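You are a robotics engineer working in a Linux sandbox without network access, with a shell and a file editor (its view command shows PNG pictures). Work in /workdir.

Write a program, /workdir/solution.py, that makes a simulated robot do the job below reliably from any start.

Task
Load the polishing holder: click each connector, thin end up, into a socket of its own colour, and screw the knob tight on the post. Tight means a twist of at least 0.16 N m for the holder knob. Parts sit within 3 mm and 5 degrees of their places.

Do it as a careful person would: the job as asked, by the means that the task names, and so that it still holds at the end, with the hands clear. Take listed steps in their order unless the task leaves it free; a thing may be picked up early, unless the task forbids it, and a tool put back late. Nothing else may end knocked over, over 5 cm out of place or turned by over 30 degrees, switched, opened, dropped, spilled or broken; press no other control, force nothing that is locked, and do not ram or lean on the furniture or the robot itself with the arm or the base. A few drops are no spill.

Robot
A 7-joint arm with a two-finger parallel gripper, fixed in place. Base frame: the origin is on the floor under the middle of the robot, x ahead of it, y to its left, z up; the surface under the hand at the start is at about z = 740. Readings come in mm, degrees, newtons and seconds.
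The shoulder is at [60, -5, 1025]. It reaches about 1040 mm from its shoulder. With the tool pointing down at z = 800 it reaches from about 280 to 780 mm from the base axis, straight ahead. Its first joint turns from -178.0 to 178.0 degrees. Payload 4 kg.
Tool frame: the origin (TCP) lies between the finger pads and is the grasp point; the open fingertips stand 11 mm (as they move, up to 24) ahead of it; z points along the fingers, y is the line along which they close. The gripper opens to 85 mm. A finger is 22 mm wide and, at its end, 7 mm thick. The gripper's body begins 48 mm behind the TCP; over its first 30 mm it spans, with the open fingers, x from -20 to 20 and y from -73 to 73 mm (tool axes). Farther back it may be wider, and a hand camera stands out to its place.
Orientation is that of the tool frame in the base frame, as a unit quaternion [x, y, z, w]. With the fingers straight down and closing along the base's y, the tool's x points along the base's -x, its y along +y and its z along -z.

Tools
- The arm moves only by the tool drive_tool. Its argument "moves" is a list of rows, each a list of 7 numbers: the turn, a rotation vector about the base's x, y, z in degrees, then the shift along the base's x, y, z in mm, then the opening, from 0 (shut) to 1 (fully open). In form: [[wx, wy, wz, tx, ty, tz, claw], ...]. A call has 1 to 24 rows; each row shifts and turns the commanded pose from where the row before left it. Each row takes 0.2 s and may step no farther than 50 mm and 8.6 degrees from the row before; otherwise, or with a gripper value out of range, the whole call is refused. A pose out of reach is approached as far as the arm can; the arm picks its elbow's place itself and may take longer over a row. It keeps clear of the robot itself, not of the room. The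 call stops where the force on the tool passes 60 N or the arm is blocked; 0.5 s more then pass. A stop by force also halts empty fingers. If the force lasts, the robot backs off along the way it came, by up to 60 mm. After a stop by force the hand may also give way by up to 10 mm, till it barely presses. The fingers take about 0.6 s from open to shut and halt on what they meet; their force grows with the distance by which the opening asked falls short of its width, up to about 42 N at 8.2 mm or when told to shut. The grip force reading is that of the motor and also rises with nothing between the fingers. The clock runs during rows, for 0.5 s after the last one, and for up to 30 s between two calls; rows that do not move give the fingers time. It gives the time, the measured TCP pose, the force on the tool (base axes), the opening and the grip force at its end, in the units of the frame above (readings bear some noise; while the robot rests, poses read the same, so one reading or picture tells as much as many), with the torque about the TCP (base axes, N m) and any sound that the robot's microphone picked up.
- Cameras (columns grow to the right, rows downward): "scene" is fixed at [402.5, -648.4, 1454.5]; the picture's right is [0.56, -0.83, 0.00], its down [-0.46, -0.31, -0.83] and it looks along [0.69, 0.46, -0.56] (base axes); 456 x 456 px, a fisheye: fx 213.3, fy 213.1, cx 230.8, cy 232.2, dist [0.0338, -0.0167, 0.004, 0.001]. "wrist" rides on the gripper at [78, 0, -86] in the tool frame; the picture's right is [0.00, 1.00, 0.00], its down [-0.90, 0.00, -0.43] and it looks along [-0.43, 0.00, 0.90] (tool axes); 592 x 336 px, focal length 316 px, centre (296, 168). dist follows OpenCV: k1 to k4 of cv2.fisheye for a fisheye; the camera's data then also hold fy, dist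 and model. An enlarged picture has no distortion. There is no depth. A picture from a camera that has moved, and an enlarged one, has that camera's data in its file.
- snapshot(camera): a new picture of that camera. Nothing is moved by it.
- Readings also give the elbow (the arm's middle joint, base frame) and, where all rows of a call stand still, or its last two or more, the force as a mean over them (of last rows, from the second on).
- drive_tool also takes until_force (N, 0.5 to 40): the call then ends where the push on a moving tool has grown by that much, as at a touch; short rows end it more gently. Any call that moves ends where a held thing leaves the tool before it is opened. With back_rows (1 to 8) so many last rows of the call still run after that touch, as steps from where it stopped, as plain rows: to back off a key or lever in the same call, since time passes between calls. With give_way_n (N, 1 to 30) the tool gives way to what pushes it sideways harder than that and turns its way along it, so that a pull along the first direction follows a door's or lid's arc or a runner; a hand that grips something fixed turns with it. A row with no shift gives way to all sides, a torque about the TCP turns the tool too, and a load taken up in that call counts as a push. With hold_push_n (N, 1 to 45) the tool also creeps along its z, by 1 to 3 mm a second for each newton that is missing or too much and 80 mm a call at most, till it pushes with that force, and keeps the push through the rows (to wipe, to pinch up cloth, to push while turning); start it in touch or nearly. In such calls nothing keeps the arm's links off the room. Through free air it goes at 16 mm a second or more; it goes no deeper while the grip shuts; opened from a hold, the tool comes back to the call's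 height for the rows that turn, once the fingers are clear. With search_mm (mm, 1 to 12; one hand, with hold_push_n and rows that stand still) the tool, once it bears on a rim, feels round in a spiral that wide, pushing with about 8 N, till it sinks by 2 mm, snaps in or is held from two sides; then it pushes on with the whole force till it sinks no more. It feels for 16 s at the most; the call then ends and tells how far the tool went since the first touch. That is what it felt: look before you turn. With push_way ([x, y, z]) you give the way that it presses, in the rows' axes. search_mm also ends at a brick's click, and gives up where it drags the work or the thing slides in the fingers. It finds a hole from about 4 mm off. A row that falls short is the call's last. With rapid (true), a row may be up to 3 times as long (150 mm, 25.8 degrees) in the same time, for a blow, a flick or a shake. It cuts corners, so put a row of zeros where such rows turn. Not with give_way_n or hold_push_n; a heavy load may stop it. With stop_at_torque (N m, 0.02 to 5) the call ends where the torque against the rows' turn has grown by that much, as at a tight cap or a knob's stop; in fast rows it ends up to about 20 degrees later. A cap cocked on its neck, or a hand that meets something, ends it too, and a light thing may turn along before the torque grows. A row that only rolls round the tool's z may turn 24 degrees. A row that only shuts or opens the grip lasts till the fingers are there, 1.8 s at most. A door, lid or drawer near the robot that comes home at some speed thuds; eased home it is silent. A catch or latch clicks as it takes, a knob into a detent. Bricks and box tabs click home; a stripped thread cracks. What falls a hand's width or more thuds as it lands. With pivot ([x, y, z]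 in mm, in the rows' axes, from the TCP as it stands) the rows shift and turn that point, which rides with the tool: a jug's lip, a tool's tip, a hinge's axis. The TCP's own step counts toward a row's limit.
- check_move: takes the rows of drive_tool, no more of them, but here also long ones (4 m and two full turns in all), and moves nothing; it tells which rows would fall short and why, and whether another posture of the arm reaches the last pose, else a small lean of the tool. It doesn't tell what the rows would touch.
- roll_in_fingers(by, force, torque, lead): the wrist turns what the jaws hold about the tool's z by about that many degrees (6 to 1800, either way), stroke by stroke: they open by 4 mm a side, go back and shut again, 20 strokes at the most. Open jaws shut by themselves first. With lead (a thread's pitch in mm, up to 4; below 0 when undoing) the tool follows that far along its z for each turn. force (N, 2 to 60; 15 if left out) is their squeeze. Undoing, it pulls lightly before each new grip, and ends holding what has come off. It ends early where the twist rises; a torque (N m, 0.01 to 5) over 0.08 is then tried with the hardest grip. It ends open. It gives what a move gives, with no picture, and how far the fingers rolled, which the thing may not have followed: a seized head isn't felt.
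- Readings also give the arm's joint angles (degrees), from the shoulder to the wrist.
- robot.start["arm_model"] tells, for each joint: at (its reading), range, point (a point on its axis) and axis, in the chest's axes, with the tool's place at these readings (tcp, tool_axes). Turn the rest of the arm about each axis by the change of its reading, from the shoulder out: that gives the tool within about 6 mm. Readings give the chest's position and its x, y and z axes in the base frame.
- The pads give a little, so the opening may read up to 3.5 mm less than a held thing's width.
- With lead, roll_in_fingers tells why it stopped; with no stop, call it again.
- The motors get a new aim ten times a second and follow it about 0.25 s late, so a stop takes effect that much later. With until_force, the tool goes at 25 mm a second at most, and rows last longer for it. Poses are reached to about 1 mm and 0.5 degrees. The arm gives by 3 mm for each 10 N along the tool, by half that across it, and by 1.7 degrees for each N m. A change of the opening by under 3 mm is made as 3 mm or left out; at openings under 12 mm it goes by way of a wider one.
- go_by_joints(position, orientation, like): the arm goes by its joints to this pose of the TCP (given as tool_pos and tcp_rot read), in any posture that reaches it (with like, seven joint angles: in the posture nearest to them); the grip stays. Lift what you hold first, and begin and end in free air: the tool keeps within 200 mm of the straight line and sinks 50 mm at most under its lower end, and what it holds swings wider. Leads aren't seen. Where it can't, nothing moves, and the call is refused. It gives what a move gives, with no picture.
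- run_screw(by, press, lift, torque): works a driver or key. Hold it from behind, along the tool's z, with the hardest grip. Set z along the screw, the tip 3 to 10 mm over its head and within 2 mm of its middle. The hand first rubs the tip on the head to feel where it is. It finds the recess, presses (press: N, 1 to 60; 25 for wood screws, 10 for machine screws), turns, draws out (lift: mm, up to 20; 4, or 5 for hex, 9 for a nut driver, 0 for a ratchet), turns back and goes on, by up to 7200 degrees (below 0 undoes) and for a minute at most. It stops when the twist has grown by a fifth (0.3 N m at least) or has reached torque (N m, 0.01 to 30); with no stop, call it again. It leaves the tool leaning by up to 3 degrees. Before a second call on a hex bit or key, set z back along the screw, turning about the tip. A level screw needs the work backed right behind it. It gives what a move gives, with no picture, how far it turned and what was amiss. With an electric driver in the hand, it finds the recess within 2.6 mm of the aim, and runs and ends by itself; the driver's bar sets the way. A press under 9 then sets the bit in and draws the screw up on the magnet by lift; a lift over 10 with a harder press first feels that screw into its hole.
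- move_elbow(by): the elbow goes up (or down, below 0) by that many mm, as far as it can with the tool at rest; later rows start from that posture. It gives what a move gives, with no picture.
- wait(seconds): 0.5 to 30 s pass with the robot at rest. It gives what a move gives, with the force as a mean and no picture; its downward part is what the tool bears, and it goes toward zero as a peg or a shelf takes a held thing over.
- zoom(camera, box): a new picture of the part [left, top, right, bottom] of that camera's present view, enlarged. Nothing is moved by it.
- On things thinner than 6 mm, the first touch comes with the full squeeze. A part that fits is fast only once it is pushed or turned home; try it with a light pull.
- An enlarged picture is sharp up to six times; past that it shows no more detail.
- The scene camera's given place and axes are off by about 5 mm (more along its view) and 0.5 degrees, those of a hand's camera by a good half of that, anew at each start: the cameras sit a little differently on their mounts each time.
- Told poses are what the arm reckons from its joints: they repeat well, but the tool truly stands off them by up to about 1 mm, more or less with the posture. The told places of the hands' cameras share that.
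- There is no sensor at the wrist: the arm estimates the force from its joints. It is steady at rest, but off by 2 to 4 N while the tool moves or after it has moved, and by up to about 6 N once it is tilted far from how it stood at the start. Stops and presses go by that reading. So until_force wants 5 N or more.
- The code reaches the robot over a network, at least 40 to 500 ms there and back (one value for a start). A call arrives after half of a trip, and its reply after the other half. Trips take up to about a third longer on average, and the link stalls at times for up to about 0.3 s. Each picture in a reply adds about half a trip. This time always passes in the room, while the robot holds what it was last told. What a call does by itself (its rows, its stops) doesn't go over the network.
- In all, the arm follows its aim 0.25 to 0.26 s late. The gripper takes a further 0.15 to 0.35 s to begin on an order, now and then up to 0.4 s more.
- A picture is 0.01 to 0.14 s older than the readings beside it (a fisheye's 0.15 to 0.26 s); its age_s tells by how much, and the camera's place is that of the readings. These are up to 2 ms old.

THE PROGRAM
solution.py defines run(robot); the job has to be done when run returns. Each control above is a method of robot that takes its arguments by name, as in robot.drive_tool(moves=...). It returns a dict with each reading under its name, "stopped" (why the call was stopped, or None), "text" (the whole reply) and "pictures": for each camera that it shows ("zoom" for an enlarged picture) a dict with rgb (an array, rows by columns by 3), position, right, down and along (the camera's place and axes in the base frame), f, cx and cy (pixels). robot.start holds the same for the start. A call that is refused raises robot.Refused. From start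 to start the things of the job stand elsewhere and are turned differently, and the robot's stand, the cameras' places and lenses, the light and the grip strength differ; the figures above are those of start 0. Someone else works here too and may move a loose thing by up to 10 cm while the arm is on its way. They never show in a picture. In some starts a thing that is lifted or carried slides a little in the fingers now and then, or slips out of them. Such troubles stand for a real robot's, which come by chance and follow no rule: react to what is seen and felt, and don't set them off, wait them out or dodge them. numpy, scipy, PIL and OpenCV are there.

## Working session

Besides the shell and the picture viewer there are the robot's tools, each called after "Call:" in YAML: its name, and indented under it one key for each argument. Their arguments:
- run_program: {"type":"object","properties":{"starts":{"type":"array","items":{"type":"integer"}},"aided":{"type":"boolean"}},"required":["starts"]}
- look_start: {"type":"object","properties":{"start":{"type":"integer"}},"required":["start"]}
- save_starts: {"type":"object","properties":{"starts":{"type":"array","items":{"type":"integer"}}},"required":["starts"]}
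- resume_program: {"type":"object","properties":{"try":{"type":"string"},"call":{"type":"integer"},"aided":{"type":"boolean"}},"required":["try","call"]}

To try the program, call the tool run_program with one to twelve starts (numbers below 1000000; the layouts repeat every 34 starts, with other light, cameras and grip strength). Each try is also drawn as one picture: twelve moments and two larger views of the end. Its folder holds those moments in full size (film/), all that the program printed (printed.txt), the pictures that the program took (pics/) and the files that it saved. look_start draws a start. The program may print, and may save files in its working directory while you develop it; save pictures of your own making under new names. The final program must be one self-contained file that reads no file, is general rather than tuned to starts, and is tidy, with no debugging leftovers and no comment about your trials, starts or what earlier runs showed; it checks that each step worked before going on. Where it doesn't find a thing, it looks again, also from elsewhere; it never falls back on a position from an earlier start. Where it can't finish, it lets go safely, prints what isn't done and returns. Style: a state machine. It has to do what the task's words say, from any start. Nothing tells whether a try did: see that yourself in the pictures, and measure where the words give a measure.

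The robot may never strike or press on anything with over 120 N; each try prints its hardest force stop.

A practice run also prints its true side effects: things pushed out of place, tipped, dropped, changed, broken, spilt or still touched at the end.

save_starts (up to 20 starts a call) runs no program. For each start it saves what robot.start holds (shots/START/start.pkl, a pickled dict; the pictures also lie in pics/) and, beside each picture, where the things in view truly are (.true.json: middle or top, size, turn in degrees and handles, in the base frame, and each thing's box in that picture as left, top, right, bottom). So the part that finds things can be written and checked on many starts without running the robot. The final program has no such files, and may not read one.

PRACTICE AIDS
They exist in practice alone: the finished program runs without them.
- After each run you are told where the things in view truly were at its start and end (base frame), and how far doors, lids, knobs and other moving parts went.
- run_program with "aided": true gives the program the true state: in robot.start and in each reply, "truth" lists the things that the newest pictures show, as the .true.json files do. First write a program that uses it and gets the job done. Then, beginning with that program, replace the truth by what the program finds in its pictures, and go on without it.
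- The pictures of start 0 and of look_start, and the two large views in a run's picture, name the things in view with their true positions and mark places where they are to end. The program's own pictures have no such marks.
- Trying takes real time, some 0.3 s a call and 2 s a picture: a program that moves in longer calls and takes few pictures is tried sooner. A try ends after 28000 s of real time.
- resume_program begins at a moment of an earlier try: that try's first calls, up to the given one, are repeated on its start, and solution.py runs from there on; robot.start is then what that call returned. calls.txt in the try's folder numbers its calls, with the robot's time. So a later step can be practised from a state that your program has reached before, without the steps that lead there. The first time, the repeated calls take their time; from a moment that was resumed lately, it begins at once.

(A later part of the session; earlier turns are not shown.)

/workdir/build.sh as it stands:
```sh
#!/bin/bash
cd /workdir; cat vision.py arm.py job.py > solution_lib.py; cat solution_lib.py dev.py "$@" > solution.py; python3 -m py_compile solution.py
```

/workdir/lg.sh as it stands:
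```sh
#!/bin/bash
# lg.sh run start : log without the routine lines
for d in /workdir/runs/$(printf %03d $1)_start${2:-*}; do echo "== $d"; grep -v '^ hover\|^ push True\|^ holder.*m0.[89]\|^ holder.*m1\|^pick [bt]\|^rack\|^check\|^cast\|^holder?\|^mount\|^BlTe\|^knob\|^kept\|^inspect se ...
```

Call:
run_program:
  starts: [26,27,29,30,31,32]

```text
start 26: the program ran to its end; ended at 663 s after 382 calls; force stops 0; side effects: none; picture: runs/030_start26/film.png
truly, at the start (base frame, mm): polishing holder middle [589.0, -4.0, 772.0], turned -96.0 degrees; beige connector middle [586.0, -157.0, 772.0], turned -69.0 degrees; blue connector middle [609.0, -216.0, 772.0], turned -69.0 degrees; blue connector middle [633.0, -276.0, 772.0], turned -69.0 degrees; teal connector middle [598.0, -186.0, 772.0], turned -69.0 degrees; beige connector middle [621.0, -246.0, 772.0], turned -69.0 degrees; holder knob middle [477.0, -206.0, 754.0], turned -25.0 degrees; rubber strip middle [470.0, -515.0, 744.0], turned -88.0 degrees; connector rack middle [603.0, -201.0, 748.0], turned -69.0 degrees; brass ring bar middle [525.0, -520.0, 744.0], turned -94.0 degrees; clamp bar middle [580.0, -520.0, 744.0], turned -87.0 degrees
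truly, at the end (base frame, mm): polishing holder middle [589.0, -4.0, 772.0], turned -96.0 degrees; blue connector middle [637.0, -9.0, 783.0], turned -97.0 degrees; beige connector middle [550.0, 24.0, 783.0], turned -96.0 degrees; teal connector middle [609.0, -48.0, 783.0], turned -96.0 degrees; blue connector middle [541.0, 1.0, 783.0], turned -96.0 degrees; beige connector middle [617.0, 35.0, 783.0], turned -96.0 degrees; teal connector middle [633.0, 16.0, 783.0], turned -96.0 degrees; blue connector middle [584.0, -52.0, 783.0], turned -96.0 degrees; beige connector middle [628.0, -32.0, 782.0], turned -96.0 degrees; teal connector middle [569.0, 40.0, 783.0], turned -96.0 degrees; blue connector middle [594.0, 44.0, 783.0], turned -96.0 degrees; beige connector middle [561.0, -43.0, 783.0], turned -96.0 degrees; teal connector middle [545.0, -24.0, 783.0], turned -96.0 degrees; holder knob middle [589.0, -4.0, 808.0], turned 57.0 degrees; leaflet middle [819.0, 81.0, 873.0], turned -84.0 degrees; connector rack middle [601.0, -199.0, 748.0], turned -68.0 degrees
Done: all connectors are clicked in and the knob is tight.

start 27: the program ran to its end; ended at 861 s after 411 calls; force stops 0; side effects: none; picture: runs/030_start27/film.png
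truly, at the start (base frame, mm): polishing holder middle [697.0, 98.0, 772.0], turned -95.0 degrees; beige connector middle [637.0, -68.0, 772.0], turned -126.0 degrees; blue connector middle [600.0, -120.0, 772.0], turned -126.0 degrees; blue connector middle [562.0, -172.0, 772.0], turned -126.0 degrees; teal connector middle [618.0, -94.0, 772.0], turned -126.0 degrees; beige connector middle [581.0, -146.0, 772.0], turned -126.0 degrees; teal connector middle [656.0, -42.0, 772.0], turned -126.0 degrees; holder knob middle [738.0, -58.0, 754.0], turned 143.0 degrees; connector rack middle [609.0, -107.0, 748.0], turned -126.0 degrees; rubber strip middle [570.0, -415.0, 744.0], turned -88.0 degrees; brass ring bar middle [625.0, -420.0, 744.0], turned -94.0 degrees; clamp bar middle [680.0, -420.0, 744.0], turned -87.0 degrees
truly, at the end (base frame, mm): polishing holder middle [696.0, 98.0, 772.0], turned -95.0 degrees; blue connector middle [744.0, 94.0, 783.0], turned -95.0 degrees; beige connector middle [657.0, 125.0, 783.0], turned -95.0 degrees; teal connector middle [717.0, 54.0, 783.0], turned -94.0 degrees; blue connector middle [649.0, 102.0, 783.0], turned -94.0 degrees; beige connector middle [724.0, 137.0, 783.0], turned -94.0 degrees; teal connector middle [740.0, 118.0, 783.0], turned -95.0 degrees; blue connector middle [693.0, 50.0, 783.0], turned -94.0 degrees; beige connector middle [736.0, 70.0, 783.0], turned -95.0 degrees; teal connector middle [676.0, 141.0, 783.0], turned -94.0 degrees; blue connector middle [700.0, 146.0, 783.0], turned -94.0 degrees; beige connector middle [669.0, 58.0, 784.0], turned -94.0 degrees; teal connector middle [653.0, 77.0, 783.0], turned -94.0 degrees; holder knob middle [696.0, 98.0, 808.0], turned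 -145.0 degrees; leaflet middle [916.0, 60.0, 873.0], turned -81.0 degrees; connector rack middle [607.0, -107.0, 748.0], turned -126.0 degrees
Done: all connectors are clicked in and the knob is tight.

start 29: the program ran to its end; ended at 719 s after 394 calls; force stops 0; side effects: none; picture: runs/030_start29/film.png
truly, at the start (base frame, mm): polishing holder middle [712.0, 111.0, 772.0], turned -101.0 degrees; blue connector middle [670.0, 317.0, 772.0], turned -62.0 degrees; beige connector middle [553.0, -21.0, 772.0], turned -124.0 degrees; teal connector middle [610.0, 429.0, 772.0], turned -62.0 degrees; beige connector middle [625.0, 401.0, 772.0], turned -62.0 degrees; teal connector middle [686.0, 288.0, 772.0], turned -62.0 degrees; beige connector middle [640.0, 373.0, 772.0], turned -62.0 degrees; teal connector middle [535.0, -47.0, 772.0], turned -124.0 degrees; blue connector middle [655.0, 345.0, 772.0], turned -62.0 degrees; teal connector middle [571.0, 6.0, 772.0], turned -124.0 degrees; holder knob middle [721.0, -16.0, 754.0], turned -83.0 degrees; connector rack middle [648.0, 359.0, 748.0], turned -62.0 degrees
truly, at the end (base frame, mm): polishing holder middle [712.0, 111.0, 772.0], turned -101.0 degrees; blue connector middle [759.0, 102.0, 783.0], turned -100.0 degrees; beige connector middle [676.0, 142.0, 783.0], turned -101.0 degrees; teal connector middle [728.0, 65.0, 783.0], turned -100.0 degrees; blue connector middle [665.0, 120.0, 783.0], turned -100.0 degrees; beige connector middle [744.0, 147.0, 783.0], turned -100.0 degrees; teal connector middle [758.0, 127.0, 783.0], turned -100.0 degrees; blue connector middle [703.0, 63.0, 783.0], turned -101.0 degrees; beige connector middle [749.0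, 79.0, 783.0], turned -100.0 degrees; teal connector middle [696.0, 156.0, 783.0], turned -100.0 degrees; blue connector middle [721.0, 158.0, 783.0], turned -100.0 degrees; beige connector middle [681.0, 74.0, 783.0], turned -101.0 degrees; teal connector middle [667.0, 94.0, 783.0], turned -101.0 degrees; holder knob middle [712.0, 111.0, 808.0], turned -13.0 degrees; leaflet middle [940.0, 75.0, 873.0], turned -96.0 degrees; connector rack middle [524.0, -60.0, 748.0], turned -125.0 degrees
Done: all connectors are clicked in and the knob is tight.

start 30: the program ran to its end; ended at 767 s after 383 calls; force stops 0; side effects: none; picture: runs/030_start30/film.png
truly, at the start (base frame, mm): polishing holder middle [631.0, -24.0, 772.0], turned -92.0 degrees; blue connector middle [597.0, 165.0, 772.0], turned -112.0 degrees; teal connector middle [645.0, 284.0, 772.0], turned -112.0 degrees; beige connector middle [633.0, 254.0, 772.0], turned -112.0 degrees; beige connector middle [621.0, 224.0, 772.0], turned -112.0 degrees; blue connector middle [609.0, 195.0, 772.0], turned -112.0 degrees; teal connector middle [621.0, -165.0, 772.0], turned -89.0 degrees; holder knob middle [700.0, -158.0, 754.0], turned 83.0 degrees; connector rack middle [615.0, 210.0, 748.0], turned -112.0 degrees
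truly, at the end (base frame, mm): polishing holder middle [631.0, -24.0, 772.0], turned -92.0 degrees; blue connector middle [679.0, -26.0, 783.0], turned -92.0 degrees; beige connector middle [590.0, 2.0, 783.0], turned -93.0 degrees; teal connector middle [653.0, -67.0, 783.0], turned -92.0 degrees; blue connector middle [583.0, -23.0, 783.0], turned -92.0 degrees; beige connector middle [656.0, 16.0, 783.0], turned -92.0 degrees; teal connector middle [673.0, -2.0, 783.0], turned -92.0 degrees; blue connector middle [629.0, -72.0, 783.0], turned -92.0 degrees; beige connector middle [672.0, -50.0, 783.0], turned -92.0 degrees; teal connector middle [608.0, 18.0, 783.0], turned -92.0 degrees; blue connector middle [633.0, 24.0, 783.0], turned -92.0 degrees; beige connector middle [605.0, -65.0, 783.0], turned -92.0 degrees; teal connector middle [588.0, -47.0, 783.0], turned -92.0 degrees; holder knob middle [631.0, -24.0, 808.0], turned 154.0 degrees; leaflet middle [869.0, 28.0, 873.0], turned -101.0 degrees; connector rack middle [621.0, -244.0, 748.0], turned -89.0 degrees
Done: all connectors are clicked in and the knob is tight.

start 31: the program ran to its end; ended at 730 s after 389 calls; force stops 0; side effects: none; picture: runs/030_start31/film.png
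truly, at the start (base frame, mm): polishing holder middle [597.0, 159.0, 772.0], turned -92.0 degrees; blue connector middle [604.0, 305.0, 772.0], turned -95.0 degrees; beige connector middle [460.0, 65.0, 772.0], turned -87.0 degrees; teal connector middle [615.0, 433.0, 772.0], turned -95.0 degrees; blue connector middle [463.0, 1.0, 772.0], turned -87.0 degrees; beige connector middle [612.0, 401.0, 772.0], turned -95.0 degrees; teal connector middle [601.0, 273.0, 772.0], turned -95.0 degrees; beige connector middle [610.0, 369.0, 772.0], turned -95.0 degrees; teal connector middle [461.0, 33.0, 772.0], turned -87.0 degrees; blue connector middle [607.0, 337.0, 772.0], turned -95.0 degrees; beige connector middle [464.0, -31.0, 772.0], turned -87.0 degrees; teal connector middle [459.0, 97.0, 772.0], turned -87.0 degrees; holder knob middle [566.0, -1.0, 754.0], turned -14.0 degrees
truly, at the end (base frame, mm): polishing holder middle [597.0, 159.0, 772.0], turned -92.0 degrees; blue connector middle [645.0, 157.0, 783.0], turned -93.0 degrees; beige connector middle [557.0, 185.0, 783.0], turned -93.0 degrees; teal connector middle [620.0, 117.0, 783.0], turned -93.0 degrees; blue connector middle [549.0, 161.0, 783.0], turned -93.0 degrees; beige connector middle [623.0, 200.0, 783.0], turned -92.0 degrees; teal connector middle [640.0, 181.0, 783.0], turned -92.0 degrees; blue connector middle [595.0, 111.0, 783.0], turned -93.0 degrees; beige connector middle [638.0, 133.0, 783.0], turned -93.0 degrees; teal connector middle [575.0, 202.0, 783.0], turned -93.0 degrees; blue connector middle [599.0, 207.0, 783.0], turned -93.0 degrees; beige connector middle [572.0, 119.0, 783.0], turned -93.0 degrees; teal connector middle [555.0, 136.0, 783.0], turned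 -92.0 degrees; holder knob middle [597.0, 159.0, 808.0], turned 61.0 degrees; leaflet middle [786.0, 134.0, 873.0], turned -91.0 degrees; connector rack middle [606.0, 352.0, 748.0], turned -95.0 degrees
Done: all connectors are clicked in and the knob is tight.

start 32: the program ran to its end; ended at 988 s after 553 calls; force stops 0; side effects: none; picture: runs/030_start32/film.png
truly, at the start (base frame, mm): polishing holder middle [607.0, 146.0, 772.0], turned -88.0 degrees; beige connector middle [482.0, 107.0, 772.0], turned -96.0 degrees; blue connector middle [475.0, 43.0, 772.0], turned -96.0 degrees; blue connector middle [468.0, -21.0, 772.0], turned -96.0 degrees; teal connector middle [479.0, 75.0, 772.0], turned -96.0 degrees; beige connector middle [472.0, 11.0, 772.0], turned -96.0 degrees; teal connector middle [486.0, 138.0, 772.0], turned -96.0 degrees; holder knob middle [656.0, -37.0, 754.0], turned -111.0 degrees; connector rack middle [477.0, 59.0, 748.0], turned -96.0 degrees; rubber strip middle [520.0, -365.0, 744.0], turned -88.0 degrees; brass ring bar middle [575.0, -370.0, 744.0], turned -94.0 degrees; clamp bar middle [630.0, -370.0, 744.0], turned -87.0 degrees
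truly, at the end (base frame, mm): polishing holder middle [607.0, 146.0, 772.0], turned -88.0 degrees; blue connector middle [608.0, 98.0, 783.0], turned -89.0 degrees; beige connector middle [630.0, 188.0, 782.0], turned -88.0 degrees; teal connector middle [566.0, 121.0, 783.0], turned -88.0 degrees; blue connector middle [605.0, 194.0, 783.0], turned -89.0 degrees; beige connector middle [565.0, 169.0, 783.0], turned -88.0 degrees; teal connector middle [582.0, 187.0, 783.0], turned -88.0 degrees; blue connector middle [655.0, 148.0, 783.0], turned -88.0 degrees; beige connector middle [584.0, 104.0, 783.0], turned -88.0 degrees; teal connector middle [648.0, 171.0, 784.0], turned -88.0 degrees; blue connector middle [559.0, 145.0, 783.0], turned -88.0 degrees; beige connector middle [649.0, 123.0, 783.0], turned -89.0 degrees; teal connector middle [632.0, 105.0, 783.0], turned -89.0 degrees; holder knob middle [607.0, 146.0, 808.0], turned -39.0 degrees; connector rack middle [474.0, 59.0, 748.0], turned -96.0 degrees; leaflet middle [872.0, 243.0, 873.0], turned -106.0 degrees
pick_from_rack: the connector is not where it was
set_knob: stopped in row 10: the held thing left the tool; the commanded pose is now the measured one
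Done: all connectors are clicked in and the knob is tight.
```

View /workdir/runs/030_start32/film.png

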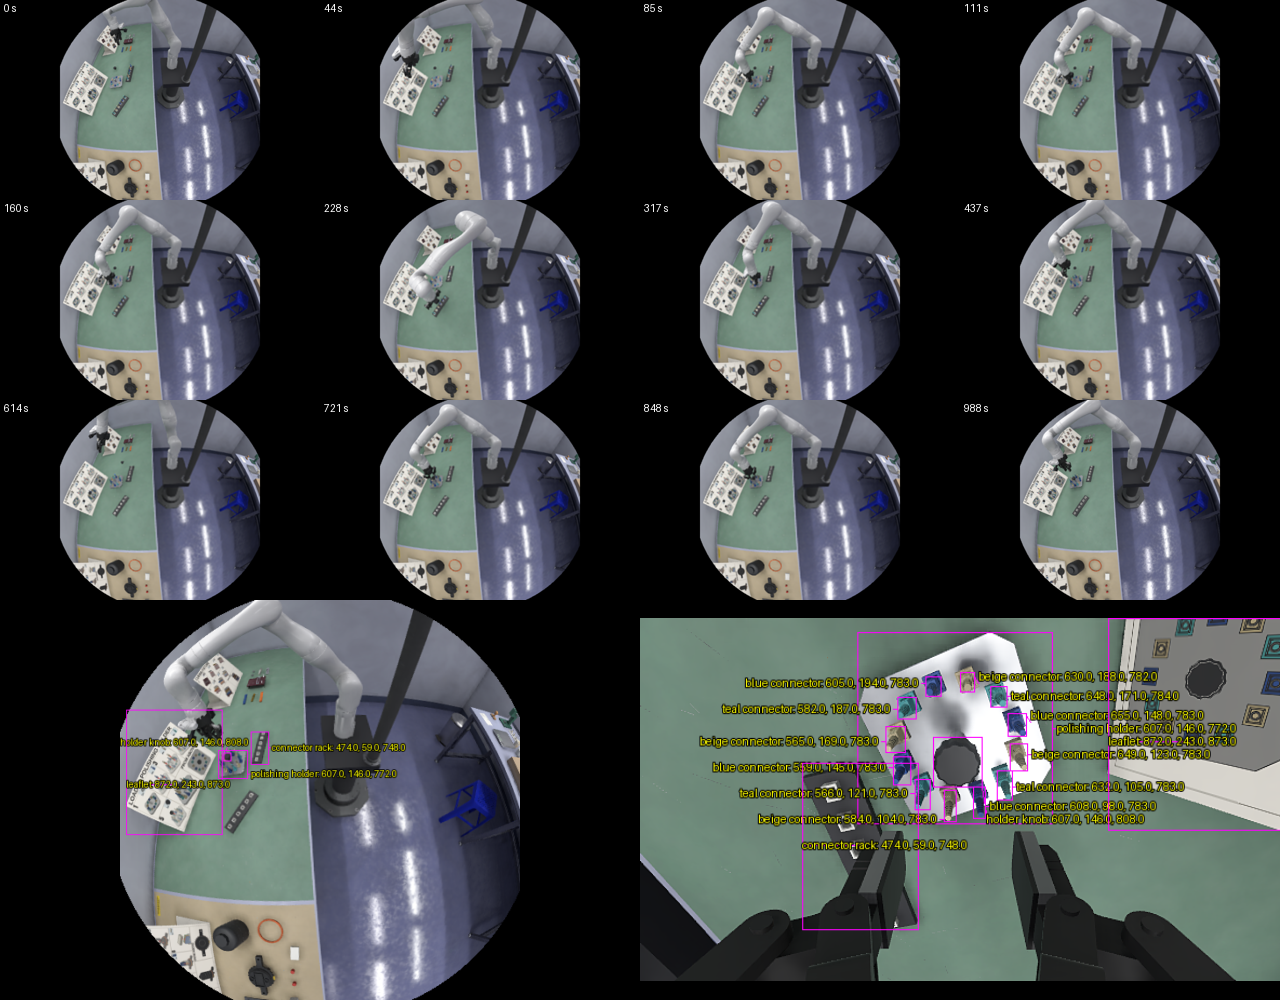

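```bash
cd /workdir && ls runs/030_start32 && tail -60 runs/030_start32/calls.txt | cut -c1-220
```

```text
calls.txt
film
film.png
pics
printed.txt
solution.py
494 914.6 s drive_tool
495 918.6 s drive_tool
496 919.8 s drive_tool
497 921.3 s drive_tool
498 925.3 s drive_tool
499 926.9 s drive_tool
500 930.9 s drive_tool
501 932.1 s drive_tool
502 933.9 s drive_tool
503 934.7 s drive_tool
504 935.5 s drive_tool
505 936.2 s drive_tool
506 937.0 s drive_tool
507 938.2 s drive_tool
508 939.4 s drive_tool
509 940.6 s drive_tool
510 941.8 s drive_tool
511 943.0 s drive_tool
512 944.1 s drive_tool
513 945.3 s drive_tool
514 946.5 s drive_tool
515 947.7 s drive_tool
516 948.9 s drive_tool
517 949.7 s drive_tool
518 950.5 s drive_tool
519 951.2 s drive_tool
520 952.0 s drive_tool
521 954.5 s drive_tool
522 955.2 s drive_tool
523 956.0 s drive_tool
524 956.8 s drive_tool
525 957.6 s drive_tool
526 958.8 s drive_tool
527 960.2 s drive_tool
528 961.4 s drive_tool
529 963.1 s drive_tool
530 964.0 s drive_tool
531 965.6 s drive_tool
532 966.8 s drive_tool
533 968.0 s drive_tool
534 969.5 s drive_tool
535 970.3 s drive_tool
536 971.1 s drive_tool
537 971.9 s drive_tool
538 972.7 s drive_tool
539 973.9 s drive_tool
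540 975.1 s drive_tool
541 976.2 s drive_tool
542 977.4 s drive_tool
543 978.2 s drive_tool
544 979.0 s drive_tool
545 979.8 s drive_tool
546 980.6 s drive_tool
547 982.2 s drive_tool
548 983.0 s drive_tool
549 983.7 s drive_tool
550 984.5 s drive_tool
551 985.3 s drive_tool
552 986.7 s drive_tool
553 988.1 s drive_tool
```

Call:
run_program:
  starts: [33,104,109,113,116,120]

```text
start 33: the program ran to its end; ended at 747 s after 393 calls; force stops 0; side effects: none; picture: runs/031_start33/film.png
truly, at the start (base frame, mm): polishing holder middle [578.0, 117.0, 772.0], turned -104.0 degrees; beige connector middle [515.0, -64.0, 772.0], turned -67.0 degrees; blue connector middle [540.0, -123.0, 772.0], turned -67.0 degrees; blue connector middle [564.0, -182.0, 772.0], turned -67.0 degrees; teal connector middle [527.0, -93.0, 772.0], turned -67.0 degrees; beige connector middle [552.0, -152.0, 772.0], turned -67.0 degrees; teal connector middle [503.0, -34.0, 772.0], turned -67.0 degrees; holder knob middle [671.0, -113.0, 754.0], turned -71.0 degrees; connector rack middle [533.0, -108.0, 748.0], turned -67.0 degrees; brass ring bar middle [525.0, -420.0, 744.0], turned -94.0 degrees; rubber strip middle [470.0, -415.0, 744.0], turned -88.0 degrees; clamp bar middle [580.0, -420.0, 744.0], turned -87.0 degrees
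truly, at the end (base frame, mm): polishing holder middle [578.0, 117.0, 772.0], turned -104.0 degrees; blue connector middle [567.0, 70.0, 783.0], turned -104.0 degrees; beige connector middle [611.0, 152.0, 783.0], turned -104.0 degrees; teal connector middle [532.0, 104.0, 783.0], turned -104.0 degrees; blue connector middle [590.0, 164.0, 783.0], turned -104.0 degrees; beige connector middle [543.0, 150.0, 783.0], turned -104.0 degrees; teal connector middle [565.0, 163.0, 782.0], turned -104.0 degrees; blue connector middle [625.0, 106.0, 783.0], turned -104.0 degrees; beige connector middle [545.0, 82.0, 783.0], turned -104.0 degrees; teal connector middle [624.0, 131.0, 783.0], turned -104.0 degrees; blue connector middle [532.0, 128.0, 783.0], turned -104.0 degrees; beige connector middle [613.0, 84.0, 783.0], turned -104.0 degrees; teal connector middle [592.0, 71.0, 783.0], turned -104.0 degrees; holder knob middle [578.0, 117.0, 808.0], turned 11.0 degrees; leaflet middle [830.0, 202.0, 873.0], turned -96.0 degrees; connector rack middle [531.0, -106.0, 748.0], turned -68.0 degrees
Done: all connectors are clicked in and the knob is tight.

start 104: the program ran to its end; ended at 675 s after 388 calls; force stops 0; side effects: none; picture: runs/031_start104/film.png
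truly, at the start (base frame, mm): polishing holder middle [666.0, 115.0, 772.0], turned -96.0 degrees; blue connector middle [654.0, 320.0, 772.0], turned -121.0 degrees; beige connector middle [658.0, -86.0, 772.0], turned -81.0 degrees; blue connector middle [668.0, -149.0, 772.0], turned -81.0 degrees; teal connector middle [637.0, 293.0, 772.0], turned -121.0 degrees; blue connector middle [678.0, -212.0, 772.0], turned -81.0 degrees; teal connector middle [663.0, -117.0, 772.0], turned -81.0 degrees; blue connector middle [671.0, 348.0, 772.0], turned -121.0 degrees; beige connector middle [673.0, -180.0, 772.0], turned -81.0 degrees; teal connector middle [653.0, -54.0, 772.0], turned -81.0 degrees; holder knob middle [755.0, -47.0, 754.0], turned -110.0 degrees; connector rack middle [679.0, 361.0, 748.0], turned -121.0 degrees
truly, at the end (base frame, mm): polishing holder middle [666.0, 115.0, 772.0], turned -96.0 degrees; blue connector middle [661.0, 68.0, 783.0], turned -96.0 degrees; beige connector middle [694.0, 154.0, 783.0], turned -96.0 degrees; teal connector middle [622.0, 96.0, 783.0], turned -96.0 degrees; blue connector middle [671.0, 163.0, 783.0], turned -97.0 degrees; beige connector middle [627.0, 144.0, 783.0], turned -96.0 degrees; teal connector middle [647.0, 159.0, 783.0], turned -96.0 degrees; blue connector middle [714.0, 110.0, 783.0], turned -96.0 degrees; beige connector middle [638.0, 77.0, 783.0], turned -96.0 degrees; teal connector middle [710.0, 135.0, 783.0], turned -97.0 degrees; blue connector middle [618.0, 121.0, 783.0], turned -97.0 degrees; beige connector middle [705.0, 87.0, 782.0], turned -96.0 degrees; teal connector middle [685.0, 71.0, 782.0], turned -97.0 degrees; holder knob middle [666.0, 115.0, 808.0],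 turned -35.0 degrees; leaflet middle [904.0, 46.0, 873.0], turned -89.0 degrees; connector rack middle [676.0, 357.0, 748.0], turned -122.0 degrees
Done: all connectors are clicked in and the knob is tight.

start 109: the program ran to its end; ended at 984 s after 592 calls; force stops 0; side effects: none; picture: runs/031_start109/film.png
truly, at the start (base frame, mm): polishing holder middle [603.0, 99.0, 772.0], turned -81.0 degrees; blue connector middle [555.0, 292.0, 772.0], turned -55.0 degrees; beige connector middle [453.0, -28.0, 772.0], turned -97.0 degrees; teal connector middle [482.0, 398.0, 772.0], turned -55.0 degrees; blue connector middle [445.0, -92.0, 772.0], turned -97.0 degrees; beige connector middle [500.0, 371.0, 772.0], turned -55.0 degrees; teal connector middle [573.0, 266.0, 772.0], turned -55.0 degrees; beige connector middle [519.0, 345.0, 772.0], turned -55.0 degrees; teal connector middle [449.0, -60.0, 772.0], turned -97.0 degrees; blue connector middle [537.0, 319.0, 772.0], turned -55.0 degrees; beige connector middle [441.0, -124.0, 772.0], turned -97.0 degrees; teal connector middle [457.0, 3.0, 772.0], turned -97.0 degrees; holder knob middle [677.0, -69.0, 754.0], turned 129.0 degrees; connector rack middle [528.0, 332.0, 748.0], turned -55.0 degrees
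truly, at the end (base frame, mm): polishing holder middle [603.0, 99.0, 772.0], turned -81.0 degrees; blue connector middle [650.0, 106.0, 783.0], turned -82.0 degrees; beige connector middle [558.0, 116.0, 783.0], turned -81.0 degrees; teal connector middle [633.0, 61.0, 783.0], turned -82.0 degrees; blue connector middle [555.0, 92.0, 783.0], turned -82.0 degrees; beige connector middle [620.0, 143.0, 783.0], turned -81.0 degrees; teal connector middle [640.0, 129.0, 783.0], turned -81.0 degrees; blue connector middle [610.0, 51.0, 783.0], turned -82.0 degrees; beige connector middle [647.0, 81.0, 783.0], turned -81.0 degrees; teal connector middle [573.0, 136.0, 783.0], turned -81.0 degrees; blue connector middle [596.0, 146.0, 783.0], turned -81.0 degrees; beige connector middle [585.0, 54.0, 783.0], turned -81.0 degrees; teal connector middle [565.0, 69.0, 782.0], turned -81.0 degrees; holder knob middle [603.0, 99.0, 808.0], turned -156.0 degrees; leaflet middle [824.0, 192.0, 873.0], turned -82.0 degrees; connector rack middle [444.0, -76.0, 748.0], turned -97.0 degrees
tighten_knob: the knob does not get tight
Done: all connectors are clicked in and the knob is tight.

start 113: the program ran to its end; ended at 738 s after 399 calls; force stops 0; side effects: none; picture: runs/031_start113/film.png
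truly, at the start (base frame, mm): polishing holder middle [659.0, 72.0, 772.0], turned -86.0 degrees; beige connector middle [530.0, -40.0, 772.0], turned -109.0 degrees; blue connector middle [510.0, -101.0, 772.0], turned -109.0 degrees; blue connector middle [489.0, -161.0, 772.0], turned -109.0 degrees; teal connector middle [520.0, -70.0, 772.0], turned -109.0 degrees; beige connector middle [499.0, -131.0, 772.0], turned -109.0 degrees; teal connector middle [541.0, -10.0, 772.0], turned -109.0 degrees; holder knob middle [647.0, -159.0, 754.0], turned 111.0 degrees; rubber strip middle [570.0, -465.0, 744.0], turned -88.0 degrees; connector rack middle [515.0, -85.0, 748.0], turned -109.0 degrees; brass ring bar middle [625.0, -470.0, 744.0], turned -94.0 degrees; clamp bar middle [680.0, -470.0, 744.0], turned -87.0 degrees
truly, at the end (base frame, mm): polishing holder middle [659.0, 72.0, 772.0], turned -86.0 degrees; blue connector middle [706.0, 76.0, 783.0], turned -86.0 degrees; beige connector middle [615.0, 93.0, 783.0], turned -86.0 degrees; teal connector middle [686.0, 32.0, 783.0], turned -86.0 degrees; blue connector middle [611.0, 68.0, 783.0], turned -86.0 degrees; beige connector middle [679.0, 115.0, 783.0], turned -85.0 degrees; teal connector middle [698.0, 99.0, 783.0], turned -86.0 degrees; blue connector middle [662.0, 24.0, 783.0], turned -86.0 degrees; beige connector middle [702.0, 51.0, 783.0], turned -86.0 degrees; teal connector middle [632.0, 112.0, 783.0], turned -86.0 degrees; blue connector middle [655.0, 120.0, 783.0], turned -86.0 degrees; beige connector middle [638.0, 29.0, 783.0], turned -85.0 degrees; teal connector middle [619.0, 45.0, 783.0], turned -86.0 degrees; holder knob middle [659.0, 72.0, 808.0], turned 70.0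 degrees; leaflet middle [895.0, 100.0, 873.0], turned -98.0 degrees; connector rack middle [684.0, 279.0, 748.0], turned -75.0 degrees
Done: all connectors are clicked in and the knob is tight.

start 116: the program ran to its end; ended at 695 s after 378 calls; force stops 0; side effects: none; picture: runs/031_start116/film.png
truly, at the start (base frame, mm): polishing holder middle [684.0, 111.0, 772.0], turned -111.0 degrees; beige connector middle [657.0, -93.0, 772.0], turned -108.0 degrees; teal connector middle [586.0, 400.0, 772.0], turned -106.0 degrees; blue connector middle [617.0, -214.0, 772.0], turned -108.0 degrees; beige connector middle [627.0, -184.0, 772.0], turned -108.0 degrees; teal connector middle [667.0, -62.0, 772.0], turned -108.0 degrees; holder knob middle [446.0, -23.0, 754.0], turned 176.0 degrees; rubber strip middle [570.0, -415.0, 744.0], turned -88.0 degrees; brass ring bar middle [625.0, -420.0, 744.0], turned -94.0 degrees; clamp bar middle [680.0, -420.0, 744.0], turned -87.0 degrees; connector rack middle [642.0, -138.0, 748.0], turned -108.0 degrees; fixture plate middle [625.0, -590.0, 766.0], turned -90.0 degrees
truly, at the end (base frame, mm): polishing holder middle [684.0, 111.0, 772.0], turned -112.0 degrees; blue connector middle [666.0, 66.0, 783.0], turned -111.0 degrees; beige connector middle [721.0, 141.0, 783.0], turned -111.0 degrees; teal connector middle [636.0, 104.0, 783.0], turned -111.0 degrees; blue connector middle [701.0, 155.0, 783.0], turned -111.0 degrees; beige connector middle [654.0, 148.0, 783.0], turned -112.0 degrees; teal connector middle [677.0, 158.0, 783.0], turned -111.0 degrees; blue connector middle [729.0, 93.0, 783.0], turned -110.0 degrees; beige connector middle [646.0, 81.0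, 782.0], turned -111.0 degrees; teal connector middle [731.0, 118.0, 783.0], turned -111.0 degrees; blue connector middle [639.0, 128.0, 783.0], turned -111.0 degrees; beige connector middle [714.0, 73.0, 783.0], turned -111.0 degrees; teal connector middle [691.0, 63.0, 783.0], turned -112.0 degrees; holder knob middle [684.0, 111.0, 808.0], turned -112.0 degrees; leaflet middle [940.0, 134.0, 873.0], turned -87.0 degrees; connector rack middle [562.0, 321.0, 748.0], turned -106.0 degrees
Done: all connectors are clicked in and the knob is tight.

start 120: the program ran to its end; ended at 976 s after 456 calls; force stops 0; side effects: none; picture: runs/031_start120/film.png
truly, at the start (base frame, mm): polishing holder middle [648.0, 151.0, 772.0], turned -83.0 degrees; beige connector middle [623.0, -7.0, 772.0], turned -102.0 degrees; blue connector middle [610.0, -70.0, 772.0], turned -102.0 degrees; blue connector middle [597.0, -133.0, 772.0], turned -102.0 degrees; teal connector middle [617.0, -39.0, 772.0], turned -102.0 degrees; beige connector middle [604.0, -102.0, 772.0], turned -102.0 degrees; teal connector middle [630.0, 24.0, 772.0], turned -102.0 degrees; holder knob middle [727.0, 38.0, 754.0], turned -57.0 degrees; rubber strip middle [570.0, -365.0, 744.0], turned -88.0 degrees; brass ring bar middle [625.0, -370.0, 744.0], turned -94.0 degrees; connector rack middle [613.0, -55.0, 748.0], turned -102.0 degrees; clamp bar middle [680.0, -370.0, 744.0], turned -87.0 degrees; fixture plate middle [625.0, -540.0, 766.0], turned -90.0 degrees
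truly, at the end (base frame, mm): polishing holder middle [647.0, 151.0, 772.0], turned -83.0 degrees; blue connector middle [654.0, 104.0, 783.0], turned -82.0 degrees; beige connector middle [666.0, 195.0, 783.0], turned -82.0 degrees; teal connector middle [609.0, 122.0, 783.0], turned -82.0 degrees; blue connector middle [641.0, 199.0, 782.0], turned -83.0 degrees; beige connector middle [603.0, 170.0, 783.0], turned -83.0 degrees; teal connector middle [618.0, 189.0, 782.0], turned -83.0 degrees; blue connector middle [695.0, 157.0, 783.0], turned -82.0 degrees; beige connector middle [629.0, 107.0, 783.0], turned -82.0 degrees; teal connector middle [686.0, 180.0, 783.0], turned -82.0 degrees; blue connector middle [600.0, 145.0, 783.0], turned -83.0 degrees; beige connector middle [692.0, 133.0, 783.0], turned -83.0 degrees; teal connector middle [677.0, 113.0, 783.0], turned -82.0 degrees; holder knob middle [647.0, 151.0, 808.0], turned 13.0 degrees; connector rack middle [678.0, 355.0, 748.0], turned -92.0 degrees; connector rack middle [611.0, -54.0, 748.0], turned -102.0 degrees
pick_from_rack: the connector is not where it was
Done: all connectors are clicked in and the knob is tight.
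```

```bash
cd /workdir && cp solution.py final_A.py && cat dev.py && grep -n "log(" job.py | cut -c1-260 && cat lg2.sh && ./build.sh
```

```text
np.set_printoptions(precision=2, suppress=True, linewidth=200)
import time as _time
def _fmt(v):
    if isinstance(v, Fit): return f'[#{v.id} {_fmt(v.pose)} m{v.match:.2f} n{v.count}]'
    if isinstance(v, np.ndarray) and v.shape == (4, 4): return '(%.1f %.1f %.1f y%.1f)' % (*v[:3, 3], yaw_of(v))
    if isinstance(v, (list, tuple)) and v and all(isinstance(k, str) or k is None for k in v): return ''.join((k or '-')[:2].title() for k in v)
    if isinstance(v, list) and v and isinstance(v[0], float): return str([int(k) for k in v])
    return str(v)
_LOG = open('log.txt', 'w')
def log(*a):
    _LOG.write(' '.join(_fmt(v) for v in a) + '\n'); _LOG.flush()
def truth(arm, name):
    return [(t['centre'], t['yaw'], t['tilt']) for t in arm.robot.snapshot(camera='wrist').get('truth', []) if name in t['name']]
import pickle as _pickle
_KEEP = open('fits.pkl', 'wb'); _N = [0]
_fit_init = Fit.__init__
def _init(self, view, outline, guess, freedom, search=(), held=None):
    _fit_init(self, view, outline, guess, freedom, search, held)
    self.id = _N[0]; _N[0] += 1
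    e = self.visible_edges()
    _pickle.dump(dict(id=self.id, kind=getattr(outline, '__name__', ''), jpg=cv2.imencode('.png', view.rgb)[1], told=view.told, camera=view.camera, focal=view.focal, centre=view.centre,
                      tool=view.tool, opening=view.opening, cast=view.cast, guess=guess, pose=self.pose, match=self.match, held=held,
                      model=view.project(apply(self.pose, e[:, :3])), found=getattr(self, 'found', np.zeros((0, 2)))), _KEEP); _KEEP.flush()
Fit.__init__ = _init
class _Spy:
    def __init__(s, r): s.r, s.truth = r, r.start.get('truth', [])
    def __getattr__(s, k):
        f = getattr(s.r, k)
        if k not in ('zoom', 'snapshot'): return f
        def g(**kw):
            out = f(**kw); s.truth = out.get('truth', []); return out
        return g
_arm_init = Arm.__init__
def _ai(self, robot): _arm_init(self, _Spy(robot))
Arm.__init__ = _ai
def true_near(arm, pose, name, lift=24.6):
    T = [t for t in arm.robot.truth if name in t['name']]
    if not T: return ''
    t = min(T, key=lambda t: np.linalg.norm(t['centre'] - apply(pose, (0, 0, lift))))
    return f"true {apply(inverse(pose), t['centre']) - (0, 0, lift)} tilt {t['tilt']}"
_K = [0]
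def keep(tag, *a):
    _K[0] += 1
    def small(v):
        if isinstance(v, list) and v and isinstance(v[0], View): return [small(k) for k in v]
        if isinstance(v, View): return dict(id=0, match=0, jpg=cv2.imencode('.png', v.rgb)[1], **{k: getattr(v, k) for k in ('told', 'camera', 'focal', 'centre', 'tool', 'opening', 'cast')})
        return v
    _pickle.dump([small(v) for v in a], open(f'{tag}{_K[0]}.pkl', 'wb')); log('kept', f'{tag}{_K[0]}')
76:            log('holder?', guess, fit)
86:            log('check holder', fit)
107:            log('rack?', guess, fit)
120:            log('rack', fit, self.racks and self.racks[-1].colours, np.array([fit.match for fit in fits]))
131:            log('knob?', guess, fit)
195:            log(' holder', fit)
208:        log('cast', self.arm.cast)
219:        log('mount', mount, holder, disagreement, np.array([fit.match for fit in fits]))
225:        log(self.socket_colours)
280:        log('pick', self.colour, self.socket, fit, self.arm.reading['joint angles'], rack.colours)
294:        log(' hover', fit.id, shift, spin, round(fit.match, 2), self.arm.opening, self.arm.reading['gripper_force'], true_near(self.arm, fit.pose, 'connector'))
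324:        log(' gauge', corner()[2, 3] - self.held[2, 3])
330:        log(' gauged', lowest, np.degrees(np.arcsin(hand[0, 2])))
352:        log(' push', clicked, *trace, load)
369:        log('inspect', empty)
384:            log('strays?', *places)
412:                log('carved', len(views), round(merit, 2), pose is not None and (pose[:3, 3], pose[:3, 2], true_near(self.arm, frame(apply(pose, (0, 0, self.shape.length / 2))), 'knob' if self.shape is KNOB else 'connector', 0)))
459:        log('bed', len(beds), min(beds, key=cost)[1], cost(min(beds, key=cost)))
473:        log('grasp', best[0], best[1], best[1][:3, 2], best[2], self.crowding(*best[1:], 2.0))
485:        log(' down', arm.tool[2, 3] - grasp[2, 3])
508:        log(' set down', arm.tool[2, 3] - pose[2, 3], arm.opening, arm.reading['joint angles'], arm.reading['elbow'])
540:        log(' raising', arm.opening, arm.tool[2, 3] - grasp[2, 3])
555:        log('pick standing', connector, fit)
581:            log('knob', tilt, fit)
599:        log(' held knob', fit.id, slid, fit.match, true_near(arm, self.held, 'knob', 14))
604:        log(' set', apply(inverse(post()), self.held[:3, 3]))
643:        log(' stroke', round(self.turned), stopped) if stopped else 0
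663:        log(' tighten', len(trace), np.array(trace[-6:]), round(twisted, 2), round(self.turned))
714:        log('END', len(self.filled), self.tight, self.arm.reading['clock'])
730:            log('TROUBLE', state.__name__, trouble, job.arm.reading['clock'], job.arm.reading['tool_pos'], job.arm.reading['joint angles'], job.arm.opening)
#!/bin/bash
/workdir/lg.sh "$1" "${2:-*}" 400 | grep -v 'merits\|^strays?\|^stray fit\|^ held\|^ set \[\|^ stroke\|^Be\|^Bl\|^Te' | sed "s/array//g; s/'name': //; s/  */ /g" | cut -c1-${3:-170}
```

Call:
run_program:
  starts: [109,120]
  aided: true

```text
start 109: the program ran to its end; ended at 729 s after 392 calls; force stops 0; side effects: none; picture: runs/032_start109/film.png
truly, at the start (base frame, mm): polishing holder middle [603.0, 99.0, 772.0], turned -81.0 degrees; blue connector middle [555.0, 292.0, 772.0], turned -55.0 degrees; beige connector middle [453.0, -28.0, 772.0], turned -97.0 degrees; teal connector middle [482.0, 398.0, 772.0], turned -55.0 degrees; blue connector middle [445.0, -92.0, 772.0], turned -97.0 degrees; beige connector middle [500.0, 371.0, 772.0], turned -55.0 degrees; teal connector middle [573.0, 266.0, 772.0], turned -55.0 degrees; beige connector middle [519.0, 345.0, 772.0], turned -55.0 degrees; teal connector middle [449.0, -60.0, 772.0], turned -97.0 degrees; blue connector middle [537.0, 319.0, 772.0], turned -55.0 degrees; beige connector middle [441.0, -124.0, 772.0], turned -97.0 degrees; teal connector middle [457.0, 3.0, 772.0], turned -97.0 degrees; holder knob middle [677.0, -69.0, 754.0], turned 129.0 degrees; connector rack middle [528.0, 332.0, 748.0], turned -55.0 degrees
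truly, at the end (base frame, mm): polishing holder middle [603.0, 99.0, 772.0], turned -81.0 degrees; blue connector middle [650.0, 106.0, 783.0], turned -82.0 degrees; beige connector middle [558.0, 116.0, 783.0], turned -82.0 degrees; teal connector middle [633.0, 61.0, 783.0], turned -82.0 degrees; blue connector middle [555.0, 92.0, 783.0], turned -81.0 degrees; beige connector middle [620.0, 143.0, 783.0], turned -81.0 degrees; teal connector middle [640.0, 129.0, 783.0], turned -82.0 degrees; blue connector middle [610.0, 51.0, 783.0], turned -81.0 degrees; beige connector middle [647.0, 81.0, 783.0], turned -81.0 degrees; teal connector middle [573.0, 136.0, 783.0], turned -81.0 degrees; blue connector middle [595.0, 146.0, 783.0], turned -81.0 degrees; beige connector middle [585.0, 54.0, 783.0], turned -82.0 degrees; teal connector middle [565.0, 69.0, 783.0], turned -81.0 degrees; holder knob middle [603.0, 99.0, 808.0], turned -156.0 degrees; leaflet middle [824.0, 192.0, 873.0], turned -82.0 degrees; connector rack middle [444.0, -75.0, 748.0], turned -97.0 degrees
Done: all connectors are clicked in and the knob is tight.

start 120: the program ran to its end; ended at 973 s after 444 calls; force stops 0; side effects: none; picture: runs/032_start120/film.png
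truly, at the start (base frame, mm): polishing holder middle [648.0, 151.0, 772.0], turned -83.0 degrees; beige connector middle [623.0, -7.0, 772.0], turned -102.0 degrees; blue connector middle [610.0, -70.0, 772.0], turned -102.0 degrees; blue connector middle [597.0, -133.0, 772.0], turned -102.0 degrees; teal connector middle [617.0, -39.0, 772.0], turned -102.0 degrees; beige connector middle [604.0, -102.0, 772.0], turned -102.0 degrees; teal connector middle [630.0, 24.0, 772.0], turned -102.0 degrees; holder knob middle [727.0, 38.0, 754.0], turned -57.0 degrees; rubber strip middle [570.0, -365.0, 744.0], turned -88.0 degrees; brass ring bar middle [625.0, -370.0, 744.0], turned -94.0 degrees; connector rack middle [613.0, -55.0, 748.0], turned -102.0 degrees; clamp bar middle [680.0, -370.0, 744.0], turned -87.0 degrees; fixture plate middle [625.0, -540.0, 766.0], turned -90.0 degrees
truly, at the end (base frame, mm): polishing holder middle [648.0, 151.0, 772.0], turned -83.0 degrees; blue connector middle [654.0, 104.0, 783.0], turned -82.0 degrees; beige connector middle [666.0, 195.0, 783.0], turned -83.0 degrees; teal connector middle [609.0, 122.0, 783.0], turned -83.0 degrees; blue connector middle [641.0, 199.0, 783.0], turned -83.0 degrees; beige connector middle [603.0, 170.0, 783.0], turned -83.0 degrees; teal connector middle [618.0, 189.0, 783.0], turned -83.0 degrees; blue connector middle [695.0, 157.0, 783.0], turned -82.0 degrees; beige connector middle [629.0, 107.0, 783.0], turned -83.0 degrees; teal connector middle [686.0, 180.0, 783.0], turned -82.0 degrees; blue connector middle [600.0, 145.0, 782.0], turned -82.0 degrees; beige connector middle [692.0, 133.0, 783.0], turned -82.0 degrees; teal connector middle [677.0, 113.0, 782.0],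 turned -82.0 degrees; holder knob middle [648.0, 151.0, 808.0], turned 13.0 degrees; connector rack middle [679.0, 355.0, 748.0], turned -92.0 degrees; connector rack middle [611.0, -54.0, 748.0], turned -101.0 degrees
pick_from_rack: the connector is not where it was
Done: all connectors are clicked in and the knob is tight.
```

```bash
cd /workdir && grep -a " stroke\| tighten\|END\|TROUBLE" runs/032_start109/log.txt | cut -c1-200; echo; grep -av "^ push\|^ hover\|^ holder" runs/032_start120/log.txt | cut -c1-200; awk '{print $1,$2,$4}' runs/031_start109/calls.txt | sed -n 290,470p | tr '\n' ';' | sed 's/drive_tool/d/g'
```

```text
 stroke 2156 stopped in row 16: the torque grew by the amount asked; the commanded pose is now the measured one
 tighten 14 [0.22 0.26 0.28 0.33 0.4  0.64] 0.65 2170
END 12 True 729.3

cast [-0.11  0.05]
holder? (650.0 150.0 758.0 y6.0) [#0 (651.2 151.5 758.8 y7.7) m0.98 n260]
mount [0.35 4.48 0.66 0.08 0.03 0.01] (647.2 151.0 758.2 y7.7) 0.18186673446451845 [0.99 0.98 0.98 0.95]
BlTeBeBlTeBeBlTeBeBlTeBe
rack? (614.0 -56.0 748.2 y-12.0) [#6 (613.9 -54.8 748.2 y-11.4) m0.69 n134]
rack? (680.0 358.0 748.2 y-0.0) [#7 (680.4 356.7 748.2 y-1.6) m0.85 n117]
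rack [#10 (612.8 -54.7 748.2 y-11.3) m0.88 n137] BlBeBlTeBeTe [0.6  0.66 0.88 0.66 0.59]
rack [#15 (680.5 356.8 748.2 y-1.6) m0.90 n141] TeBlBlBeBeTe [0.58 0.7  0.9  0.68 0.57]
knob? (728.0 38.0 740.0 y-0.0) [#18 (727.5 38.3 740.2 y-0.6) m0.89 n85]
pick blue 0 [#19 (612.8 -54.7 748.2 y-11.3) m0.79 n70] [-8, 39, 9, 94, -10, 37, 12] BlBeBlTeBeTe
pick teal 1 [#22 (612.9 -54.8 748.2 y-11.6) m0.77 n101] [3, 39, 10, 93, -9, 37, 0] -BeBlTeBeTe
pick beige 11 [#25 (611.2 -54.5 748.2 y-12.2) m0.49 n52] [-4, 39, 10, 94, -10, 38, 7] -BeBl-BeTe
TROUBLE pick_from_rack the connector is not where it was 138.9 [598, -100, 832] [-4, 39, 10, 94, -10, 38, 7] 19.9
check holder [#26 (647.0 150.9 758.3 y7.7) m0.97 n250]
rack? (612.0 -56.0 748.3 y-12.0) [#27 (612.6 -54.3 748.3 y-11.3) m0.61 n118]
rack? (680.0 358.0 748.3 y-0.0) [#28 (680.0 356.9 748.3 y-1.5) m0.87 n118]
rack [#31 (611.8 -54.5 748.3 y-11.2) m0.90 n141] GrBeBlGrBeTe [0.59 0.68 0.9  0.69 0.61]
rack [#36 (680.5 356.7 748.3 y-1.6) m0.91 n144] TeBlBlBeBeTe [0.63 0.7  0.91 0.7  0.58]
pick beige 11 [#39 (610.0 -54.3 748.3 y-11.3) m0.56 n59] [-2, 39, 12, 94, -12, 37, 9] GrBeBlGrBeTe
 gauge -0.053794595933823075
 gauged 13.337029204298496 10.075281311355514
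pick beige 2 [#200 (611.3 -54.2 748.3 y-10.5) m0.60 n64] [8, 39, 12, 92, -10, 38, -2] Gr-BlGrBeTe
pick teal 10 [#203 (611.6 -54.3 748.3 y-10.1) m0.57 n51] [11, 40, 12, 91, -9, 39, -6] Gr-BlGr-Te
pick blue 3 [#206 (610.1 -54.3 748.3 y-10.3) m0.52 n67] [-1, 39, 9, 94, -9, 37, 4] Gr-BlGr--
pick blue 9 [#286 (680.4 357.0 748.3 y-1.6) m0.84 n90] [33, 56, 12, 56, -6, 58, -26] TeBlBlBeBeTe
pick teal 4 [#289 (678.2 356.5 748.3 y-1.8) m0.62 n55] [31, 54, 10, 61, -4, 56, -24] Te-BlBeBeTe
pick beige 8 [#292 (679.5 356.2 748.3 y-1.4) m0.51 n68] [37, 62, 10, 43, -4, 66, -33] --BlBeBeTe
pick beige 5 [#295 (678.8 356.0 748.3 y-1.0) m0.51 n54] [38, 66, 9, 34, -3, 71, -35] --Bl-BeTe
pick teal 7 [#298 (679.3 355.5 748.3 y-1.1) m0.63 n54] [42, 64, 11, 39, 0, 64, -39] --Bl--Te
pick blue 6 [#378 (676.6 355.3 748.3 y-1.5) m0.52 n68] [34, 59, 7, 50, -1, 62, -31] --Bl---
 gauge 0.10934830869234702
 gauged 13.150197153075094 10.278136632253018
check holder [#462 (647.2 151.1 758.4 y7.7) m0.97 n221]
inspect set()
knob 12 [#463 (726.6 37.4 740.2 y-0.6) m0.75 n72]
knob 12 [#464 (726.5 37.8 740.2 y-0.5) m0.67 n64]
 held knob 466 0.44087779945144095 0.958904109589041 true [0.55 0.42 0.02] tilt 0
 set [-0.16 -0.31 -3.27]
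 stroke 2150 stopped in row 15: the torque grew by the amount asked; the commanded pose is now the measured one
 tighten 4 [0.23 0.32 0.41 0.52] 0.27 2154
 stroke 2163 stopped in row 3: the torque grew by the amount asked; the commanded pose is now the measured one
 tighten 6 [0.3  0.3  0.27 0.33 0.22 0.47] 0.48 2169
END 12 True 973.2
290 484.8 d;291 486.1 d;292 487.4 d;293 488.9 d;294 490.2 d;295 491.5 d;296 492.8 d;297 494.1 d;298 495.4 d;299 496.6 d;300 497.9 d;301 499.2 d;302 500.5 d;303 501.9 d;304 503.2 d;305 504.6 d;306 505.9 d;307 507.2 d;308 508.5 d;309 509.4 d;310 510.3 d;311 511.2 d;312 512.1 d;313 513.7 d;314 514.6 d;315 515.5 d;316 516.4 d;317 517.3 d;318 518.6 d;319 520.5 d;320 521.9 d;321 523.6 d;322 527.7 d;323 529.4 d;324 533.5 d;325 534.8 d;326 536.5 d;327 540.6 d;328 542.4 d;329 546.7 d;330 548.0 d;331 549.7 d;332 554.2 d;333 555.9 d;334 560.0 d;335 561.3 d;336 563.0 d;337 567.5 d;338 569.2 d;339 573.5 d;340 574.8 d;341 576.6 d;342 582.3 d;343 584.0 d;344 588.1 d;345 589.4 d;346 591.2 d;347 595.7 d;348 597.4 d;349 601.5 d;350 602.8 d;351 604.6 d;352 608.7 d;353 610.4 d;354 614.6 d;355 616.0 d;356 617.9 d;357 623.2 d;358 624.9 d;359 629.0 d;360 630.3 d;361 632.0 d;362 636.1 d;363 637.9 d;364 642.1 d;365 643.5 d;366 645.2 d;367 649.7 d;368 651.4 d;369 655.7 d;370 657.0 d;371 659.0 d;372 663.0 d;373 664.7 d;374 668.9 d;375 670.2 d;376 672.1 d;377 677.8 d;378 679.5 d;379 683.8 d;380 685.2 d;381 686.9 d;382 691.5 d;383 693.4 d;384 697.5 d;385 698.8 d;386 700.5 d;387 704.8 d;388 706.3 d;389 710.5 d;390 711.9 d;391 714.0 d;392 716.3 d;393 717.8 d;394 719.7 d;395 721.0 d;396 722.7 d;397 723.7 d;398 724.6 d;399 725.5 d;400 726.4 d;401 727.9 d;402 729.1 d;403 730.4 d;404 731.8 d;405 733.1 d;406 734.3 d;407 735.6 d;408 736.9 d;409 738.2 d;410 739.5 d;411 740.8 d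;412 742.1 d;413 743.4 d;414 744.7 d;415 746.0 d;416 747.5 d;417 748.9 d;418 750.1 d;419 751.5 d;420 752.7 d;421 754.1 d;422 755.5 d;423 756.9 d;424 758.1 d;425 759.5 d;426 760.4 d;427 761.3 d;428 762.2 d;429 763.1 d;430 764.8 d;431 765.7 d;432 766.6 d;433 767.5 d;434 768.4 d;435 769.7 d;436 771.6 d;437 772.9 d;438 774.6 d;439 776.2 d;440 777.9 d;441 779.6 d;442 780.8 d;443 782.5 d;444 783.4 d;445 784.3 d;446 785.2 d;447 786.1 d;448 787.4 d;449 788.8 d;450 790.1 d;451 791.5 d;452 792.8 d;453 794.0 d;454 795.4 d;455 796.6 d;456 797.9 d;457 799.3 d;458 800.6 d;459 801.9 d;460 803.1 d;461 804.5 d;462 805.8 d;463 807.0 d;464 808.3 d;465 809.6 d;466 810.9 d;467 812.3 d;468 813.6 d;469 814.9 d;470 816.2 d;
```

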